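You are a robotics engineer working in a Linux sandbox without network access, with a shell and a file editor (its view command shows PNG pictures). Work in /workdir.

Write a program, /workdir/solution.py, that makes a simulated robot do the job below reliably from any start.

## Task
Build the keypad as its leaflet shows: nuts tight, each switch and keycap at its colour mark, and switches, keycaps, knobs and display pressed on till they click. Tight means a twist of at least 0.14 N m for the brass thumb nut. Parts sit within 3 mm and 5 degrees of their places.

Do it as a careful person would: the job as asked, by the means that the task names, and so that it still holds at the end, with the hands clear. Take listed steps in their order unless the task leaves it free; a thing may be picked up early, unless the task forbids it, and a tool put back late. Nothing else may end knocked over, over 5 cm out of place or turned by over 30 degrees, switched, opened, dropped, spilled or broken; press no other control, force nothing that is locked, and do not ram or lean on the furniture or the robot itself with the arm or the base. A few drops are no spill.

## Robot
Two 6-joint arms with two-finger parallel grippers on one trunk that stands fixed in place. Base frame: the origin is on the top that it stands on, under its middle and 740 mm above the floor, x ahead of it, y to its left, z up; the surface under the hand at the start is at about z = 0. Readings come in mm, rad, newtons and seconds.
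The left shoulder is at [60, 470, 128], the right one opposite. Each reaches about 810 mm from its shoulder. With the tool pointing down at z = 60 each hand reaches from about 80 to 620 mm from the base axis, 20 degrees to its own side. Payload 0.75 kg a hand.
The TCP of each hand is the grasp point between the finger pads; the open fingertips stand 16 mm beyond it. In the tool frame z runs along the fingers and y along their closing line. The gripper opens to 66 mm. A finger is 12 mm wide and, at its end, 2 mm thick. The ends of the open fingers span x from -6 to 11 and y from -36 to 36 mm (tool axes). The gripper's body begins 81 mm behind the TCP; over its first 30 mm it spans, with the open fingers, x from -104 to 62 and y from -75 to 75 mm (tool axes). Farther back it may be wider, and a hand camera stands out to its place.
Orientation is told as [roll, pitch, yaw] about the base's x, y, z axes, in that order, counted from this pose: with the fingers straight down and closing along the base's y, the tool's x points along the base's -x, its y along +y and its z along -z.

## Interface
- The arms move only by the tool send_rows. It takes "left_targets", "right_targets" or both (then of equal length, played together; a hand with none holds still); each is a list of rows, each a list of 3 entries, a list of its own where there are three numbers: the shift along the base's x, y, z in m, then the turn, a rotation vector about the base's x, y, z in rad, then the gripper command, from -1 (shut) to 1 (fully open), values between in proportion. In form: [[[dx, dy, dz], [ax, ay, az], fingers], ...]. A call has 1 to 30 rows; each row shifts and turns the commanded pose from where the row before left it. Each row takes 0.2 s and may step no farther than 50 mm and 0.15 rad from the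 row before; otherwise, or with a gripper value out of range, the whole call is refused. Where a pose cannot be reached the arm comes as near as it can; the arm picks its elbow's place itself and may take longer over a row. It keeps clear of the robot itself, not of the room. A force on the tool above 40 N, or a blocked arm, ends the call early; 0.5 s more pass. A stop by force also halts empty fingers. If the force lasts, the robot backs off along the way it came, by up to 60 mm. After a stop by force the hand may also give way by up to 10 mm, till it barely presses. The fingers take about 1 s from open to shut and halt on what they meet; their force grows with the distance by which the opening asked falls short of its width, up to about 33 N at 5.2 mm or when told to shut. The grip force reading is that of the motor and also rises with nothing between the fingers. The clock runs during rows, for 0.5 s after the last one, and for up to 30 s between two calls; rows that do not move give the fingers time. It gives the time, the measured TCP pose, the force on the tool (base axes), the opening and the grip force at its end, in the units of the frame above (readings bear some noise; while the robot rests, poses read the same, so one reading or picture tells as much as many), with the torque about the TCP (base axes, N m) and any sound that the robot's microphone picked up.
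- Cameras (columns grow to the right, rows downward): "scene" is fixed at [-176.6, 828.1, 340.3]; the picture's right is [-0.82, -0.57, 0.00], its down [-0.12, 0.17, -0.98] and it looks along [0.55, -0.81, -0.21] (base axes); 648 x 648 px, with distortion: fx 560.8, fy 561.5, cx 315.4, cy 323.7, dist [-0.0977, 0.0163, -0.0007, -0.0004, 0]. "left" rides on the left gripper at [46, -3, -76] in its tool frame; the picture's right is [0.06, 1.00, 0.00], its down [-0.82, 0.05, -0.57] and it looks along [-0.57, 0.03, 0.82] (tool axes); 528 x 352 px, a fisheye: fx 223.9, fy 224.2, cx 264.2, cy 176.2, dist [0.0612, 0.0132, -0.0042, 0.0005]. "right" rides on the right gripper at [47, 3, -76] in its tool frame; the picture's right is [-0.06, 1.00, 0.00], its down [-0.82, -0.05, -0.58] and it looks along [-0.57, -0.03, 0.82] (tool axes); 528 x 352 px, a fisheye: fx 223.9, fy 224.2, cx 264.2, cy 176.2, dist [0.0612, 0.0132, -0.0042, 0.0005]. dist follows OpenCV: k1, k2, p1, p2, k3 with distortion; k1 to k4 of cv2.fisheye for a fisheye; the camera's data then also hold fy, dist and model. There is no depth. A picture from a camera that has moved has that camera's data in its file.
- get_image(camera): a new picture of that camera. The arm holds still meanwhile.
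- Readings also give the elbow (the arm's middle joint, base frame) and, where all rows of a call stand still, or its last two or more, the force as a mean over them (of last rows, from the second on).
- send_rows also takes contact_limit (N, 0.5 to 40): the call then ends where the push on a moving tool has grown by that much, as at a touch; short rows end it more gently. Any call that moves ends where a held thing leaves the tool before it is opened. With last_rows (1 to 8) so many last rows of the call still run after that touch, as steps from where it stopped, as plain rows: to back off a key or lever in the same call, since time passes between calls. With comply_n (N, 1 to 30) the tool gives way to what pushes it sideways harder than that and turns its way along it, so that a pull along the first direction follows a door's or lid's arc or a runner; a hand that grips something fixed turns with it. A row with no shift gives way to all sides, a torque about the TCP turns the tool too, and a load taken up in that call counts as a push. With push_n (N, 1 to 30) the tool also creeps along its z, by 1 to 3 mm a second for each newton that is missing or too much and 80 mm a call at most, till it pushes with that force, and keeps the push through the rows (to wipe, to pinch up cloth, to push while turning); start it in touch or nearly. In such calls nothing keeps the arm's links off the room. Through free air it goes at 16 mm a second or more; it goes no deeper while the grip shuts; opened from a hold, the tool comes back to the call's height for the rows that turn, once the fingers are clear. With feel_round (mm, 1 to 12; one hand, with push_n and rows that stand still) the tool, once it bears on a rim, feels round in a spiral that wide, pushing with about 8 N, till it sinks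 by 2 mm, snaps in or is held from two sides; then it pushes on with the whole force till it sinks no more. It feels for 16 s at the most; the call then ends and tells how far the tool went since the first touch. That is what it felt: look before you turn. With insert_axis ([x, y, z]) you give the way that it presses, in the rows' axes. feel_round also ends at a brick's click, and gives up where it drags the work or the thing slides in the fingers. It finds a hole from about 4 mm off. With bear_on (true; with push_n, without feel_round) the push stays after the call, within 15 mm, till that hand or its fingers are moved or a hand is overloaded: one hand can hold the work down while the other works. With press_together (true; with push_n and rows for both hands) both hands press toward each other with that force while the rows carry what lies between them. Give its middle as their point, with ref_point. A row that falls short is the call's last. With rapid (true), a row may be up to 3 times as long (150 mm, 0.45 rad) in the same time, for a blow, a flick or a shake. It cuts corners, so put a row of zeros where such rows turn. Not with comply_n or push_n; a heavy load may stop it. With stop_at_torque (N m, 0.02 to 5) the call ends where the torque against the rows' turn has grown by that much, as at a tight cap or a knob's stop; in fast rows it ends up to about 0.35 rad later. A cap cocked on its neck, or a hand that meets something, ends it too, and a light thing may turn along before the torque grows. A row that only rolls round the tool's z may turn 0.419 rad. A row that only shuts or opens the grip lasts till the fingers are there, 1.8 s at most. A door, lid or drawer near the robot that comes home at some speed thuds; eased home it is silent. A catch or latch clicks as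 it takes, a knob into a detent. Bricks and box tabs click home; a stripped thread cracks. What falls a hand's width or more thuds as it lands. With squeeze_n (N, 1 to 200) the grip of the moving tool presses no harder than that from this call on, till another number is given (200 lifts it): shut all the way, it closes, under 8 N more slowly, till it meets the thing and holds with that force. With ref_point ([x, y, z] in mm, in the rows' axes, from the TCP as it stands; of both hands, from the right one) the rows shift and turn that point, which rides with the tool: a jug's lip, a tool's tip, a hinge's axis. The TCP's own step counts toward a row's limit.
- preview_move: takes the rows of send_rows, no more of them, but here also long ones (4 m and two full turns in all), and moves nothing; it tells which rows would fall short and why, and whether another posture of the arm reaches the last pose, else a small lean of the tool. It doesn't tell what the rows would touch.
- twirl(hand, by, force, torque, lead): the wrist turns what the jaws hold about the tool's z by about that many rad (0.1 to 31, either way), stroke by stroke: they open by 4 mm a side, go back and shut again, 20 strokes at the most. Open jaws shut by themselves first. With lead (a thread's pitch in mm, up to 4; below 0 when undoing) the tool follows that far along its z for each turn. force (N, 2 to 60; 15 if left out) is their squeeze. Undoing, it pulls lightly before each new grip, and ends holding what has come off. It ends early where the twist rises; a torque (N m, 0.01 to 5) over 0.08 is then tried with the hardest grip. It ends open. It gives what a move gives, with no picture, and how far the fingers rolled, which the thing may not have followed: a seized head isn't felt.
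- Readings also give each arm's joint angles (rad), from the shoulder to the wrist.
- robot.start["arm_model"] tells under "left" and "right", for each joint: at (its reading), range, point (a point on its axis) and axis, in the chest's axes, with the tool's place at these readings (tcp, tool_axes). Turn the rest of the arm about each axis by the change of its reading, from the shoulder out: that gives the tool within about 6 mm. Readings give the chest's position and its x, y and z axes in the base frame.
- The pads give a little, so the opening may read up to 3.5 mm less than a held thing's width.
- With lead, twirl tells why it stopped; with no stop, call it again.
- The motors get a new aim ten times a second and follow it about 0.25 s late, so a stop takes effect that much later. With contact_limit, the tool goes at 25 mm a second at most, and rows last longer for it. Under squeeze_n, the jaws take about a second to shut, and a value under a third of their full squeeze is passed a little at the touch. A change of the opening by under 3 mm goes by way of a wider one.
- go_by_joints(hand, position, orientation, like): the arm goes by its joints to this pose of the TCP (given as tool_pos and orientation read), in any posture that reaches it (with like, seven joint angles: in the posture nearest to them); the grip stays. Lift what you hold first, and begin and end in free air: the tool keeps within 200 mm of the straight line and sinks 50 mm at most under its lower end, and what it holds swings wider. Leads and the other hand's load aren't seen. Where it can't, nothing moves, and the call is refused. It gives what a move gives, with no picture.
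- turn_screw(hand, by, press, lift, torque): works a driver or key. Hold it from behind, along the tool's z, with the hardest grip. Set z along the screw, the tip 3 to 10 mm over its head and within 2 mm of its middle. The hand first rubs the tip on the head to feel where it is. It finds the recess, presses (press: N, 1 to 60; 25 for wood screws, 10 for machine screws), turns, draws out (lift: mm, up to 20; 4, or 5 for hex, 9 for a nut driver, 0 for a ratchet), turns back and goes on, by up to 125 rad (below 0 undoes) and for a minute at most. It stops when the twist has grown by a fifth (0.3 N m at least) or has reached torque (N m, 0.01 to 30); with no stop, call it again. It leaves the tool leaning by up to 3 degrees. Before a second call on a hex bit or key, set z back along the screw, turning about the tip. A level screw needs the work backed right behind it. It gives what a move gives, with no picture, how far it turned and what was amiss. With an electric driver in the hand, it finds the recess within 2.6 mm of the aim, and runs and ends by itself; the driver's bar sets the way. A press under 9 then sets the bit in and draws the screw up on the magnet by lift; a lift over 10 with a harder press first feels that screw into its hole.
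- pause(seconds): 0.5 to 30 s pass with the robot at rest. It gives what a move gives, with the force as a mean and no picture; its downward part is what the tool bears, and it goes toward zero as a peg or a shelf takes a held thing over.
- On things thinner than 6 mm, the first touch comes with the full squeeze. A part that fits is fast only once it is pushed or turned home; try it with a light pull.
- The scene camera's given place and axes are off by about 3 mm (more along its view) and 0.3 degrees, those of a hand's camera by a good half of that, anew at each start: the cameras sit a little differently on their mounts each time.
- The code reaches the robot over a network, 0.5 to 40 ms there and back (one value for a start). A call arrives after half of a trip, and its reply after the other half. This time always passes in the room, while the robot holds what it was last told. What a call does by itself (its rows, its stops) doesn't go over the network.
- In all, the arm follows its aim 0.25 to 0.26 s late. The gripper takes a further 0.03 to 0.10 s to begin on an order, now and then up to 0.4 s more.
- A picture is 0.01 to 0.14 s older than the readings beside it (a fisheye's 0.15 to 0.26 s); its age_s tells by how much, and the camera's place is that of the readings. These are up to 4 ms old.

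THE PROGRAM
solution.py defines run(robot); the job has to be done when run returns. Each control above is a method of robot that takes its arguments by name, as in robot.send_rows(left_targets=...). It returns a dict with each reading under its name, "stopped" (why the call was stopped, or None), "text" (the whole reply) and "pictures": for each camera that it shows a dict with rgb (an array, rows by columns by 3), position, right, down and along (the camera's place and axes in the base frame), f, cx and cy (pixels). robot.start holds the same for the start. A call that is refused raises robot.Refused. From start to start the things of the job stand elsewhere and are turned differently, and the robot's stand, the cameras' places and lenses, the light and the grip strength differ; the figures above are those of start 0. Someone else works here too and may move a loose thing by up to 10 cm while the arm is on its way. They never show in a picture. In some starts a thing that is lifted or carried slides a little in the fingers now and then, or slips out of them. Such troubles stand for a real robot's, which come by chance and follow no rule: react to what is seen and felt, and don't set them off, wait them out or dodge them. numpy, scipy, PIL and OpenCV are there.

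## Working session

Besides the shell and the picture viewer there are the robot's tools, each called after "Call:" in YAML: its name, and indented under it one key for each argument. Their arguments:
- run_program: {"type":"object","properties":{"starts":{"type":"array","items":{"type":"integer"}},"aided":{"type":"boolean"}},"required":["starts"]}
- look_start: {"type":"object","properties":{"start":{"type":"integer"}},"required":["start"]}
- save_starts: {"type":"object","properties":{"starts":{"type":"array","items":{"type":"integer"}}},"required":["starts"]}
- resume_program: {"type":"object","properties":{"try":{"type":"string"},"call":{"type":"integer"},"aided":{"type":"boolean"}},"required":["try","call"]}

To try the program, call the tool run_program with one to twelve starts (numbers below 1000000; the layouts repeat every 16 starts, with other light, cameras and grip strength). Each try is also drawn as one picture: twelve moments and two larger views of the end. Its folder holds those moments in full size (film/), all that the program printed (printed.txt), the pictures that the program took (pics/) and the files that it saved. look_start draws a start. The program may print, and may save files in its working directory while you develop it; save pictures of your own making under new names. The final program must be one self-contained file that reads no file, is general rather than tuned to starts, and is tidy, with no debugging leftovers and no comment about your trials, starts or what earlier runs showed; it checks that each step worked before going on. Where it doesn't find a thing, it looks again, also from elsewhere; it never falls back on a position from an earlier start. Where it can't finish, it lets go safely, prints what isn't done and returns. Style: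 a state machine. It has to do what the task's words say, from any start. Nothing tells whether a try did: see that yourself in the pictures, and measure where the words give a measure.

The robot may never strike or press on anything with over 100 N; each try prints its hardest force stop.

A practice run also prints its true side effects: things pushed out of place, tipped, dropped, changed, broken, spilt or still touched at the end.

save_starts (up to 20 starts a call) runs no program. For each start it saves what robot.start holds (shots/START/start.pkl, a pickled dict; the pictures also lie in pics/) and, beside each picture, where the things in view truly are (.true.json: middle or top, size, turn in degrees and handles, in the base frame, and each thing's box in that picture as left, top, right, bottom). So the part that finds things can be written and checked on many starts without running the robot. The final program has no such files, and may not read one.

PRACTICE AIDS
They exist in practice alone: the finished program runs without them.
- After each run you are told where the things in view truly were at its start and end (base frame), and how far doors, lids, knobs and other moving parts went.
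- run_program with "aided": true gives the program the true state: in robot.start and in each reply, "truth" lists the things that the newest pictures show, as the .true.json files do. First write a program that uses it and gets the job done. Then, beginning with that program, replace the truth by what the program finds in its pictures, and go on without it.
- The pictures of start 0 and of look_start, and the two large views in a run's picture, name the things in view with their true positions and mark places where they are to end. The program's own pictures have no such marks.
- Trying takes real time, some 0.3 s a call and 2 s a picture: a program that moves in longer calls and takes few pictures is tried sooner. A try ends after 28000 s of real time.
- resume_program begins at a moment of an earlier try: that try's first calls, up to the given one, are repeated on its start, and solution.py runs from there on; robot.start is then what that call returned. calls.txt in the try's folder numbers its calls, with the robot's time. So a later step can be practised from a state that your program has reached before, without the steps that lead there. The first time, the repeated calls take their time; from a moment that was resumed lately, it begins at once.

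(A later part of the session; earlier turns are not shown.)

```bash
cd /workdir; cat src/m_arm.py
```

```text
# ---------------------------------------------------------------- moving an arm

FULL_OPENING = 66.0
TRAVEL_HEIGHT = 90.0
LONGEST_SPAN = 598.0        # from shoulder to wrist
STIFFNESS = np.array([400.0, 400.0, 180.0, 60.0, 60.0, 10.0])     # of the joints, in N m for each rad
UP = np.array([0, 0, 1.0])
GRIPPER_BODY = np.array([(x, sign * y, -81) for x, y in ((-104, 25), (-25, 75), (25, 75), (62, 25)) for sign in (1, -1)])
SIDE_WALL, LEAFLETS = 615.0, 575.0      # the y and the x that the hand's body has to stay within


class Trouble(Exception):
    """A step did not work out."""


def raised(frame, by):
    return pose(by * UP) @ frame


def reach_of(side, points):
    """How far points lie from a shoulder, seen from above."""
    return np.linalg.norm(np.asarray(points)[..., :2] - SHOULDERS[side][:2], axis=-1)


def outward_at(side, frame):
    return unit(np.r_[frame[:2, 3] - SHOULDERS[side][:2], 0])


def span_of(side, tool):
    return np.linalg.norm(apply(tool, (0, 0, -WRIST_TO_TCP)) - SHOULDERS[side])


def eased(side, tool, longest=LONGEST_SPAN):
    """The pose, leant outward about the TCP as far as it takes to come within the arm's reach."""
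    for _ in range(160):
        if span_of(side, tool) > longest:
            tool = nudged(tool, np.r_[0, 0, 0, 0.005 * np.cross(outward_at(side, tool), UP)])
    return tool


def line(start, goal, pace):
    """Poses along the straight way from start to goal, pace mm apart at most."""
    step = step_to(start, goal)
    count = int(np.ceil(max(np.linalg.norm(step[:3]) / pace, np.linalg.norm(step[3:]) / 0.1, 1)))
    return [nudged(start, step * k / count) for k in range(1, count + 1)]


def grip_pose(at, yaw=0.0, lean=0.0):
    """The tool pose that has the middle of the fingertips at this point, leaning about their closing line."""
    return hand_down(at, yaw) @ pose(turn=(0, lean, 0)) @ pose((-FINGER_MIDDLE, 0, -FINGERTIP))


def shortfall(room):
    """The cost of too little room: 0 from a room of 1 up, 1 where there is none."""
    return float(np.sum(np.maximum(1 - np.asarray(room), 0) ** 2))


def strain(side, tool):
    """How near a tool pose comes to the arm's limits and to the room: 0 when easy, above 1 when not to be used."""
    joints = joints_for(side, tool)
    if joints is None:
        return 100.0
    body = apply(tool, GRIPPER_BODY)
    elbow = abs(SHOULDERS[side][1] + 300 * np.sin(joints[1]) * np.sin(joints[0]))
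    to_feet = min(np.linalg.norm(body[:, :2] - middle, axis=1).min() - radius for middle, radius in FEET)
    return shortfall([(LONGEST_SPAN - span_of(side, tool)) / 45, (3.0 - joints[2]) / 0.3, (1.7 - abs(joints[3])) / 0.5,
                      (2.15 - joints[4]) / 0.2, (joints[4] - 0.15) / 0.2, (2.9 - abs(joints[5])) / 0.5,
                      (SIDE_WALL - 15 - elbow) / 40, (SIDE_WALL - np.abs(body[:, 1]).max()) / 30,
                      (body[:, 2].min() - 28) / 15, to_feet / 25, (LEAFLETS - body[:, 0].max()) / 50])


def sweep(side, start, goal, pace):
    """Poses between two poses, along which all joints turn evenly."""
    ends = [joints_for(side, eased(side, frame)) for frame in (start, goal)]
    if any(joints is None for joints in ends):
        raise Trouble(f"the {side} arm does not reach there")

    def poses(count):
        return [chain(side, joints)[0] for joints in np.linspace(*ends, count + 1)]

    coarse = poses(8)
    steps = np.linalg.norm(np.reshape([step_to(a, b) for a, b in zip(coarse, coarse[1:])], (8, 2, 3)), axis=2)
    return poses(int(np.ceil(8 * np.max(steps / (pace, 0.135)) + 1e-6)))[1:]


def way_out(side, frame):
    """Two poses that lead from near the robot's feet to where the hand can turn freely."""
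    drawn_out = pose(outward_at(side, frame) * max(260 - reach_of(side, frame[:3, 3]), 0)) @ frame
    swing = pose(SHOULDERS[side], (0, 0, 0.05 * np.sign(SHOULDERS[side][1]))) @ pose(-SHOULDERS[side])
    swung = drawn_out
    while np.linalg.norm(swung[:2, 3]) < 200:
        swung = swing @ swung
    return [drawn_out, swung]


class Arm:
    """One arm with its camera. Goals are true poses; the calibration turns them into commands."""

    def __init__(self, robot, side):
        self.robot, self.side = robot, side
        self.calibration = Calibration(side)
        self.gains = (1, 1, 1)
        self.reply = robot.start
        self.aim = self.read_pose()     # the commanded pose
        self.sure_of_aim = False
        self.lag = np.zeros(6)          # how far the joints stay behind their aim at the end of a descent
        self.gap = FULL_OPENING
        self.sounds = ""

    def reading(self, name):
        return np.array(self.reply[f"{self.side}_{name}"])

    def read_pose(self):
        frame = hand_down(self.reading("tool_pos"))
        frame[:3, :3] = Rotation.from_euler("xyz", self.reading("orientation")).as_matrix() @ frame[:3, :3]
        return frame

    def true_pose(self):
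        return self.calibration.to_true(self.read_pose())

    def to_read(self, goal):
        for longest in (604, 598, 590, 580):
            read = self.calibration.to_read(eased(self.side, goal, longest))
            if read is not None:
                return eased(self.side, read)
        raise Trouble(f"the {self.side} arm does not reach there")

    def look(self):
        picture = self.robot.get_image(camera=self.side)["pictures"][self.side]
        return View(picture, self.calibration, float(self.reading("opening")), self.gains)

    def rows(self, aims):
        fingers = float(np.clip(2 * self.gap / FULL_OPENING - 1, -1, 1))
        steps = [step_to(a, b) for a, b in zip([self.aim] + aims, aims)]
        return {f"{self.side}_targets": [[(step[:3] / 1000).tolist(), step[3:].tolist(), fingers] for step in steps]}

    def follow(self, aims, **options):
        """Sends one row for each commanded pose. Returns why the arm stopped early, if it did."""
        for begin in range(0, len(aims), 30):
            batch = [eased(self.side, aim) for aim in aims[begin:begin + 30]]
            self.reply = self.robot.send_rows(**self.rows(batch), **options)
            self.sounds += "".join(row for row in self.reply["text"].splitlines() if row.startswith("heard"))
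            stopped = self.reply["stopped"] or ("out of reach" if "out of reach" in self.reply["text"] else None)
            if stopped:
                self.aim, self.sure_of_aim = self.read_pose(), False
                return stopped
            self.aim = batch[-1]
        return None

    def take_command(self):
        """Makes the commanded pose a known one again; the hand has to be in free air."""
        aim = eased(self.side, raised(self.read_pose(), 10))
        orientation = Rotation.from_matrix((aim @ hand_down((0, 0, 0)))[:3, :3]).as_euler("xyz")
        self.reply = self.robot.go_by_joints(hand=self.side, position=aim[:3, 3].tolist(),
                                             orientation=orientation.tolist(),
                                             like=self.reading("joint angles").tolist())
        self.aim, self.sure_of_aim = aim, True

    def move(self, aims):
        stopped = self.follow(aims)
        if stopped:
            raise Trouble(f"the {self.side} arm was stopped on its way: {stopped}")

    def shift(self, step, pace=20.0, rest=0, **options):
        """Shifts (and turns) the commanded pose in a straight line."""
        aims = line(self.aim, nudged(self.aim, np.r_[step, np.zeros(6 - len(step))]), pace)
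        return self.follow(aims + aims[-1:] * rest, **options)

    def rise(self, by, pace=15.0):
        """Lifts the hand into free air."""
        self.shift(by * UP, pace)
        if not self.sure_of_aim:
            self.take_command()

    def way_to(self, aim, over, pace):
        """Commanded poses that lead up to the height over, across, and down to the aim."""
        start, end = (eased(self.side, raised(frame, max(over - frame[2, 3], 0))) for frame in (self.aim, aim))
        stops = [start, end]
        if np.linalg.norm(step_to(start, end) / (90, 90, 500, 0.4, 0.4, 0.4)) > 1:
            stops[1:1] = way_out(self.side, start) + way_out(self.side, end)[::-1]
        aims = line(self.aim, start, 25) if start[2, 3] > self.aim[2, 3] + 1 else []
        for before, after in zip(stops, stops[1:]):
            aims += [] if np.allclose(before, after) else sweep(self.side, before, after, pace)
        return aims + (line(end, aim, 25) if end[2, 3] > aim[2, 3] + 1 else [aim])

    def can_go(self, goal):
        """Whether the way to this pose keeps clear of the robot itself."""
        aims = self.way_to(self.to_read(goal), TRAVEL_HEIGHT, 40.0)
        if all(np.linalg.norm(aim[:2, 3] - middle) > radius + 150 for aim in aims for middle, radius in FEET):
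            return True
        rows = self.rows(aims[::-(1 + len(aims) // 30)][::-1])
        return "every row is in reach" in self.robot.preview_move(**rows)["text"]

    def go(self, goal, over=TRAVEL_HEIGHT, pace=40.0):
        """Moves to about this pose, crossing at the height over or higher."""
        self.move(self.way_to(self.to_read(goal), over, pace))

    def land(self, goal, tolerance=0.5, over=0.0, pace=40.0, attempts=4):
        """Comes down onto this pose, and again until it is within tolerance. Returns the step that is left.

        Coming from a leaning, turned pose above, all joints take up their friction the same way each time."""
        read = self.to_read(goal)
        for attempt in range(attempts):
            aim = nudged(read, self.lag)
            above = nudged(aim, np.r_[32 * UP, 0.05 * outward_at(self.side, read) + 0.03 * UP])
            way = self.way_to(above, over, pace) if over and not attempt else line(self.aim, above, 20)
            self.move(way + [above] * 2 + line(above, raised(aim, 11), 7) + line(raised(aim, 11), aim, 3) + [aim])
            miss = step_to(self.read_pose(), read)
            self.lag = self.lag + miss * (0.6 if attempt else 1)
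            if np.linalg.norm(miss * (1, 1, 0.25, 30, 30, 60)) < tolerance * (1 + attempt / 4):
                break
        return miss

    def arrive(self, goal, over=TRAVEL_HEIGHT, pace=40.0):
        """Comes down onto a pose in free air at a new place, and learns the joints' lag there."""
        self.lag = np.zeros(6)
        self.land(goal, over=over, pace=pace, attempts=1)

    def sink_to(self, height, beyond=3.0):
        """Lowers the tool to this true height, aiming at most beyond mm deeper. Returns how far above it stays."""
        left = self.true_pose()[2, 3] - height
        room = left + beyond
        while left > 0.5 and room > 0.3:
            step = min(max(left - 0.7, 0.8), room)
            self.move(line(self.aim, raised(self.aim, -step), 3.0) + [raised(self.aim, -step)])
            room, left = room - step, self.true_pose()[2, 3] - height
        return left

    def set_gap(self, gap, squeeze=200):
        self.gap = min(gap, FULL_OPENING)
        self.follow([self.aim] * 2, squeeze_n=squeeze)

    def holds(self, width):
        return self.gap == 0 and max(width - 4, 2) < self.reading("opening") < width + 2

    def roll(self, by, step=0.41, **options):
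        """Turns the tool about its own axis. Returns why it stopped early, if it did."""
        count = int(np.ceil(abs(by) / step))
        aims = [self.aim @ level((0, 0, 0), by * k / count) for k in range(1, count + 1)]
        return self.follow(aims + aims[-1:], **options)

    def roll_to(self, angle, step=0.41, **options):
        return self.roll(angle - joints_for(self.side, self.aim)[5], step, **options)

    def push(self):
        return float(self.reading("contact_force")[2])

    def feel_down(self, depth, force=3.0):
        """Lowers the tool until it bears on something, by this depth at most. Returns whether it does."""
        free, top = self.push(), self.read_pose()[2, 3]
        clearance = self.aim[2, 3] - top
        while top - self.read_pose()[2, 3] < depth:
            self.move([raised(self.aim, -2.5)] * 3)
            lost = clearance - (self.aim[2, 3] - self.read_pose()[2, 3])
            if self.push() - free > force and lost > 1 or lost > 8:
                return True
        return False

    def press(self, force, depth):
        """Bears straight down until something snaps, up to this force and depth, and eases off again.

        Returns whether it snapped."""
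        start, free, top = self.aim, self.push(), self.read_pose()[2, 3]
        joints = joints_for(self.side, start)
        tool, axes, places = chain(self.side, joints)
        # Under a load the soft joints would also push sideways, unless the aim gives way with them.
        give = step_to(start, chain(self.side, joints - np.cross(axes, tool[:3, 3] - places)[:, 2] / 1000 / STIFFNESS)[0])
        self.sounds, load = "", 0.0
        for sunk in np.arange(2.5, depth + 1.5 * force, 2.5):
            self.move([nudged(raised(start, -sunk), 0.45 * max(load - 6, 0) * give * (1, 1, 0, 1, 1, 1))] * 3)
            load = self.push() - free
            log('    press %.1f down %.1f F %s'%(sunk,top-self.read_pose()[2,3],self.reading('contact_force')))  #dbg
            if "snap" in self.sounds or load > force or top - self.read_pose()[2, 3] > depth:
                break
        eased_off = raised(start, self.read_pose()[2, 3] - top)
        self.move(line(self.aim, eased_off, 8.0))
        return "snap" in self.sounds and "pop" not in self.sounds
```

```bash
cd /workdir; sed -n 1,340p src/p_job.py
```

```text
# ---------------------------------------------------------------- the job

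MOST_FAILURES = 9
GOOD_SHARE = 0.35       # of a large part's outline that a picture has to bear out
BOARD_TRAVEL = 75.0     # the height at which boards are carried
SMALL_PARTS_REGION = np.array([(10, -580), (515, 110)])
BOARDS_REGION = np.array([(60, -120), (540, 450)])


class Step:
    """One board or small part that goes onto the case, or, without a place there, only out of its way."""

    def __init__(self, part, at=None, under=None, near=None):
        self.part, self.under, self.failures = part, under, 0
        self.near = near        # where to fetch it from, if that matters
        self.mounted = False    # whether it has been let go on its seat
        self.board = part if isinstance(part, Board) else None
        if self.board:
            self.name, self.seat = part.name, pose(part.seat)
        else:
            self.kind, self.name = part[0], f"{part[1]} {part[0]}"
            self.shape, self.fitting = SHAPES[self.kind], FITTINGS[self.kind]
            self.seat = None if at is None else pose((*at, self.fitting.home))


def leaflet_steps():
    steps = []
    for board in BOARDS:
        steps.append(Step(board, under=steps[-1] if steps else None))
    plate = steps[-1]
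    steps += [Step(("nut", "brass"), (x, STUD_Y), plate) for x in STUD_X]
    switches = [Step(("switch", colour), (KEY_X[colour], STUD_Y), plate) for colour in COLOURS]
    steps += switches + [Step(("cap", switch.part[1]), switch.seat[:2, 3], switch) for switch in switches]
    steps.append(Step(("display", "purple"), apply(pose(CIRCUIT.seat), HEADER.mean(axis=0))[:2], plate))
    return steps + [Step(("knob", "grey"), CIRCUIT.seat[:2] + at, plate) for at in ENCODERS]


class Job:
    """The state machine. Each state is a method that returns the next state."""

    def __init__(self, robot):
        self.robot = robot
        self.left, self.right = Arm(robot, "left"), Arm(robot, "right")
        self.arm = self.left            # the arm at work; all poses are as this arm sees them
        self.to_do, self.done, self.left_undone = leaflet_steps(), [], []
        self.mat = self.case = self.case_goal = self.drag = None
        self.case_moves = 0
        self.boards, self.homes = {}, {}    # where each loose board was last seen, and where it can be put back
        self.sightings = []
        self.target = None              # the sighting being fetched, with its pictures and its pose
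        self.grip = self.held = None    # the grip in use, and the pose of the held part in the tool's frame

    def run(self):
        state = self.survey
        while state:
            try:
                state = state()
            except (Trouble, self.robot.Refused) as trouble:
                log('TROUBLE',trouble)  #dbg
                print(f"trouble in {state.__name__}: {trouble}")
                if state == self.finish or not self.to_do or self.mat is None:
                    break
                self.step.failures += 1
                state = self.finish if self.step.failures > 2 * MOST_FAILURES else self.recover
        missing = [step.name for step in self.left_undone + self.to_do]
        print("not done: " + ", ".join(missing) if missing else "the keypad is built")

    @property
    def step(self):
        return self.to_do[0]

    # ------------------------------------------------------------ what lies where

    def keypad(self, *more):
        """The case with all that is on it by now, and with what these further steps add."""
        steps = self.done + list(more)
        blocks = [block(apply(step.seat, square(*step.shape.size)), step.fitting.home) for step in steps if not step.board]
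        return stack([step.board for step in steps if step.board], blocks)

    def obstacles(self, but=None):
        """Boxes around the mat, the keypad and the loose small parts."""
        along = self.mat[1] - self.mat[0]
        boxes = [(level(self.mat[0], np.arctan2(along[1], along[0])), [(0, 0, -20), (np.linalg.norm(along), 840, MAT_TOP)])]
        boxes += [(self.case, corners) for corners in self.keypad().blocks + [block(square(*CASE.size), -20)]]
        boxes += [(self.case, block(circle(6, STUD_TOP, (x, STUD_Y)), 0)) for x in STUD_X]
        for sighting in self.sightings:
            score, part = sighting.best()
            if sighting is not but and score > 0.75:
                boxes.append((sighting.fits[part][1], block(square(*SHAPES[part[0]].size + 2), -10)))
            elif sighting is not but and sighting.clearness > 0.25:
                boxes.append((pose(sighting.at), block(square(22, 22, 8), -20)))
        return boxes

    def free_spot(self, near):
        """A bare place on the mat, close to a point."""
        def cost(spot):
            room = [np.linalg.norm((spot - sighting.at)[:2]) - 12 for sighting in self.sightings]
            room += [inside(self.mat, spot), -inside(footprint(CASE, self.case), spot), 540 - reach_of("right", spot)]
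            return shortfall(np.array(room) / 42) + np.linalg.norm((spot - near)[:2]) / 600

        return min(ground_grid((210, -350), (420, 0), MAT_TOP, 12.0).reshape(-1, 3), key=cost)

    def look_past(self, view):
        """The picture without the pixels of the thing in the hand."""
        if self.held is not None:
            corners = self.step.board.rim if self.step.board else self.step.shape.corners
            view.blank(apply(view.tool @ self.held, corners))
        return view

    def locate(self, views, board, floor, region):
        """Searches pictures for a large part, which may lean. Returns its pose and how well that is borne out."""
        frame = search_board(views, board, floor, region)[1]
        lean = (0.15, 0.03) if board in BOARDS else (0.01, 0.01)
        frame, shares = follow_outlines(views, board, frame, (8, 8, 10, *lean, 0.05), (12, 8, 6, 4, 3, 2, 2))
        log('  locate',board.name,ps(frame),shares.round(2),*follow_outlines.last)  #dbg
        return frame, shares

    def search(self, board, last_seen, floor):
        """Looks for a large part where it was last seen, then all over the arm's side. Returns its pose."""
        self.arm.gap = self.arm.gap if self.held is not None else FULL_OPENING
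        for all_over in (False, True):
            views = [self.look_past(view) for view in look_from(self.arm, SURVEYS[self.arm.side] * all_over)]
            at = (self.locate(views, board, floor, BENCH)[0] if all_over else last_seen)[:3, 3]
            views = []
            for _ in range(4):
                views.append(self.look_past(look_at(self.arm, at, 105, views)))
                frame, shares = self.locate(views, board, floor, at[:2] + [[-170], [170]])
                if min(shares) > GOOD_SHARE and len(views) > 1:
                    return frame
                if shares[0] > GOOD_SHARE:
                    at = (at + frame[:3, 3]) / 2
                elif len(views) > 1:
                    break
        raise Trouble(f"the {board.name} is not to be seen")

    def find_case(self):
        self.case = self.search(self.keypad(), self.case, MAT_TOP + CASE_FEET)

    def measure_case(self):
        """Takes a picture and updates the case's pose from it. Returns the picture."""
        view = self.arm.look()
        past = self.look_past(copy(view))
        for reaches in ((6, 4, 3, 2, 2), (16, 12, 8, 6, 4, 3, 2, 2)):
            frame, shares = follow_outlines([past], self.keypad(), level(self.case[:3, 3], yaw_of(self.case)),
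                                            (4, 4, 3, 0.006, 0.006, 0.03), reaches)
            log('  case #%d'%view.n,ps(frame),shares.round(2),*follow_outlines.last)  #dbg
            if min(shares) > GOOD_SHARE:
                self.case = frame
                return view
        self.arm.rise(30)
        self.find_case()
        raise Trouble("the case was not where it had been")

    def use(self, arm):
        if arm is not self.arm:
            park(self.arm)
            self.arm = arm
            self.find_case()

    def sight(self, views, region):
        """Replaces the sightings in a region by those in these pictures."""
        outside = [old for old in self.sightings if np.any(old.at[:2] < region[0]) or np.any(old.at[:2] > region[1])]
        self.sightings = outside + find_sightings(views, footprint(CASE, self.case), region)

    def look_around(self, at):
        views = []
        for _ in range(3):
            views.append(look_at(self.arm, at, 100, views))
        self.sight(views, np.clip(at[:2] + [[-130], [130]], *SMALL_PARTS_REGION))

    # ------------------------------------------------------------ states: the course of the job

    def survey(self):
        views = calibrate(self.left)
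        self.boards = {board: self.locate(views, board, 15, BOARDS_REGION)[0] for board in BOARDS}
        self.arm = self.right
        views = calibrate(self.right)
        self.mat = find_mat(views)
        self.case, shares = self.locate(views, CASE, MAT_TOP + CASE_FEET, BENCH)
        if min(shares) < GOOD_SHARE:
            self.find_case()
        self.sight(views, SMALL_PARTS_REGION)
        return self.choose_step

    def choose_step(self):
        while self.to_do and (self.step.failures > MOST_FAILURES or self.step.under in self.left_undone):
            self.left_undone.append(self.to_do.pop(0))
        if not self.to_do:
            return self.finish
        if self.step.seat is not None and self.plan_case():
            return self.clear_way
        self.use(self.left if self.step.board else self.right)
        if self.step.mounted:
            return self.check_board if self.step.board else self.take_nut_anew if self.step.kind == "nut" else self.check_part
        return self.fetch_board if self.step.board else self.find_part

    def plan_case(self):
        """Whether the case has to be moved; if so, sets its goal and the next drag toward it."""
        for_boards = self.step.board is not None
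        now = awkwardness(self.case, for_boards, self.mat)
        margin = 0.9 if self.case_goal is None and (self.done or self.case_moves) else 0.3
        if now > margin and self.case_goal is None:
            self.case_goal = place_for_case(
                self.case, for_boards, self.mat, [point for board, frame in self.boards.items() for point in apply(frame, board.rim)],
                [sighting.at for sighting in self.sightings if sighting.best()[0] > 0.75])
        self.drag = None
        if now > margin and now > awkwardness(self.case_goal, for_boards, self.mat) + margin and self.case_moves < 14:
            self.drag = next_drag(self.case, self.case_goal, self.mat, self.arm.side)
        log('  awkward %.2f'%now,'goal',None if self.case_goal is None else (ps(self.case_goal),'%.2f'%awkwardness(self.case_goal,for_boards,self.mat)),self.drag and (self.drag.side,self.drag.end,ps(self.drag.way[-1])))  #dbg
        self.case_goal = self.case_goal if self.drag else None
        return self.drag is not None

    def clear_way(self):
        """Has a small part set aside if it lies where the case is to go."""
        self.case_moves += 1
        for sighting in self.sightings:
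            score, part = sighting.best()
            if score > 0.75 and self.case_moves < 8 and in_the_way(self.drag.way, self.case_goal, sighting.at)[0]:
                self.to_do.insert(0, Step(part, near=sighting.at))
                return self.choose_step
        return self.move_case

    def step_done(self):
        log('DONE',self.step.name,'failures',self.step.failures)  #dbg
        self.done.append(self.to_do.pop(0))
        return self.choose_step

    def recover(self):
        """Lifts the hand clear, and goes on with or without the part in it."""
        self.arm.rise(40)
        if self.held is None:
            if self.arm.gap == 0:
                self.arm.set_gap(40)
            return self.choose_step
        if not self.arm.holds(self.grip.width):
            return self.lose_part
        if self.step.board:
            return self.put_board_back if self.step.failures % 2 == 0 else self.lay_board
        return self.set_part_down if self.step.failures % 3 == 0 or self.step.seat is None or not self.grip.direct else self.check_hold

    def lose_part(self):
        """The part has left the fingers; it is looked for where it may have fallen."""
        at = apply(self.arm.true_pose(), self.held[:3, 3])
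        print(f"the {self.step.name} slipped out of the fingers")
        self.held = None
        self.arm.set_gap(FULL_OPENING)
        if self.step.board:
            self.boards[self.step.board] = pose(np.r_[at[:2], RACK_TOP])
        else:
            self.look_around((at + self.target.at) / 2)
        return self.choose_step

    def finish(self):
        if self.held is not None:
            self.put_board_back() if self.step.board else self.set_part_down()
        self.arm.rise(30)
        park(self.arm)

    # ------------------------------------------------------------ states: the case and the boards

    def move_case(self):
        """Leads one end of the case toward where both arms reach it, by the stud or by the nut on it."""
        self.use(self.left if self.drag.side == "left" else self.right)
        arm, end = self.arm, self.drag.end
        top = max([CASE.size[2]] + [step.board.seat[2] + step.board.size[2] for step in self.done if step.board])
        grip, arm.gap = raised(self.drag.grip, top - CASE.size[2]), FULL_OPENING
        arm.arrive(raised(self.case @ grip, 50))
        self.measure_case()
        arm.gap = 34
        arm.land(raised(self.case @ grip, 8), 1.5)
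        arm.sink_to((self.case @ grip)[2, 3] + 1.5)
        arm.set_gap(0)
        log('  shut',arm.reading('opening'),arm.reading('finger_force'))  #dbg
        nuts = [step for step in self.done if not step.board and step.kind == "nut" and step.seat[0, 3] * end > 0]
        if arm.holds(SHAPES["nut"].size[0] if nuts else 5):
            floor = arm.true_pose()[2, 3]
            for _ in range(5):
                if arm.true_pose()[2, 3] < floor + 6:
                    arm.shift(8 * UP, pace=4, rest=2)
            way = dragged(self.case, end, self.drag.way[-1])
            lifted = step_to(arm.to_read(way[0] @ grip), arm.aim)
            log('  lifted',lifted.round(2),'real %.1f'%(arm.true_pose()[2,3]-floor))  #dbg
            arm.follow([nudged(arm.to_read(frame @ grip), lifted) for frame in way[1:] + way[-1:]])
            self.case = raised(arm.true_pose() @ inverse(grip), floor - arm.true_pose()[2, 3])
            log('  at end real %.1f'%(arm.true_pose()[2,3]-floor),arm.reading('contact_force'))  #dbg
            arm.sink_to(floor + 2, beyond=20)
        arm.set_gap(34)
        arm.rise(50)
        for step in nuts:
            self.done.remove(step)
            self.to_do.insert(0, step)
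        self.find_case()
        return self.choose_step

    def fetch_board(self):
        arm, board = self.arm, self.step.board
        arm.gap = FULL_OPENING
        lying = self.boards[board]
        if self.step.failures:
            lying = self.boards[board] = self.search(board, lying, RACK_TOP - 5)
        if board is DAMPER and np.sin(yaw_of(lying)) > 0:
            lying = lying @ level((0, 0, 0), np.pi)
        seat = self.case @ self.step.seat
        tool = min(board_grips(), key=lambda grip: strain(arm.side, lying @ grip) + strain(arm.side, seat @ grip)
                   + reach_of(arm.side, (seat @ grip)[:3, 3]) / 500)
        # A board that has come to lie on the case hides it; it goes back to its place first.
        on_case = beside_case(self.case, apply(lying, board.rim)).min() < 3 and board in self.homes
        self.grip = Grip(0, lying, tool, board.size[1], board.size[1] + 14, not on_case)
        if not on_case:
            arm.go(raised(seat @ tool @ pose((40, 0, 0)), 42))
            self.measure_case()
        arm.arrive(raised(lying @ tool @ pose((40, 0, 0)), 40))
        lying, shares = follow_outlines([arm.look()], board, lying, (6, 6, 4, 0.02, 0.01, 0.05), (12, 8, 6, 4, 3, 2, 2))
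        log('  board',ps(lying),shares.round(2),*follow_outlines.last)  #dbg
        if min(shares) < 0.7 * GOOD_SHARE:
            raise Trouble(f"the {board.name} is not where it had been")
        arm.gap = min(self.grip.gap, FULL_OPENING)
        arm.land(raised(lying @ tool, 10), 1.2)
        arm.sink_to((lying @ tool)[2, 3])
        arm.set_gap(0)
        if not arm.holds(self.grip.width):
            arm.set_gap(self.grip.gap)
            raise Trouble(f"the fingers missed the {board.name}")
        self.held = inverse(arm.true_pose()) @ lying
        self.homes.setdefault(board, lying)
        arm.shift(40 * UP, pace=10)
        return self.put_board_back if on_case else self.lay_board

    def put_board_back(self):
        arm, home = self.arm, self.homes[self.step.board]
        arm.arrive(raised(home @ inverse(self.held), 30), over=BOARD_TRAVEL, pace=30)
        arm.feel_down(34)
        arm.set_gap(self.grip.gap)
        self.held, self.boards[self.step.board] = None, home
        self.step.failures += 1
        arm.rise(45)
        return self.choose_step
```

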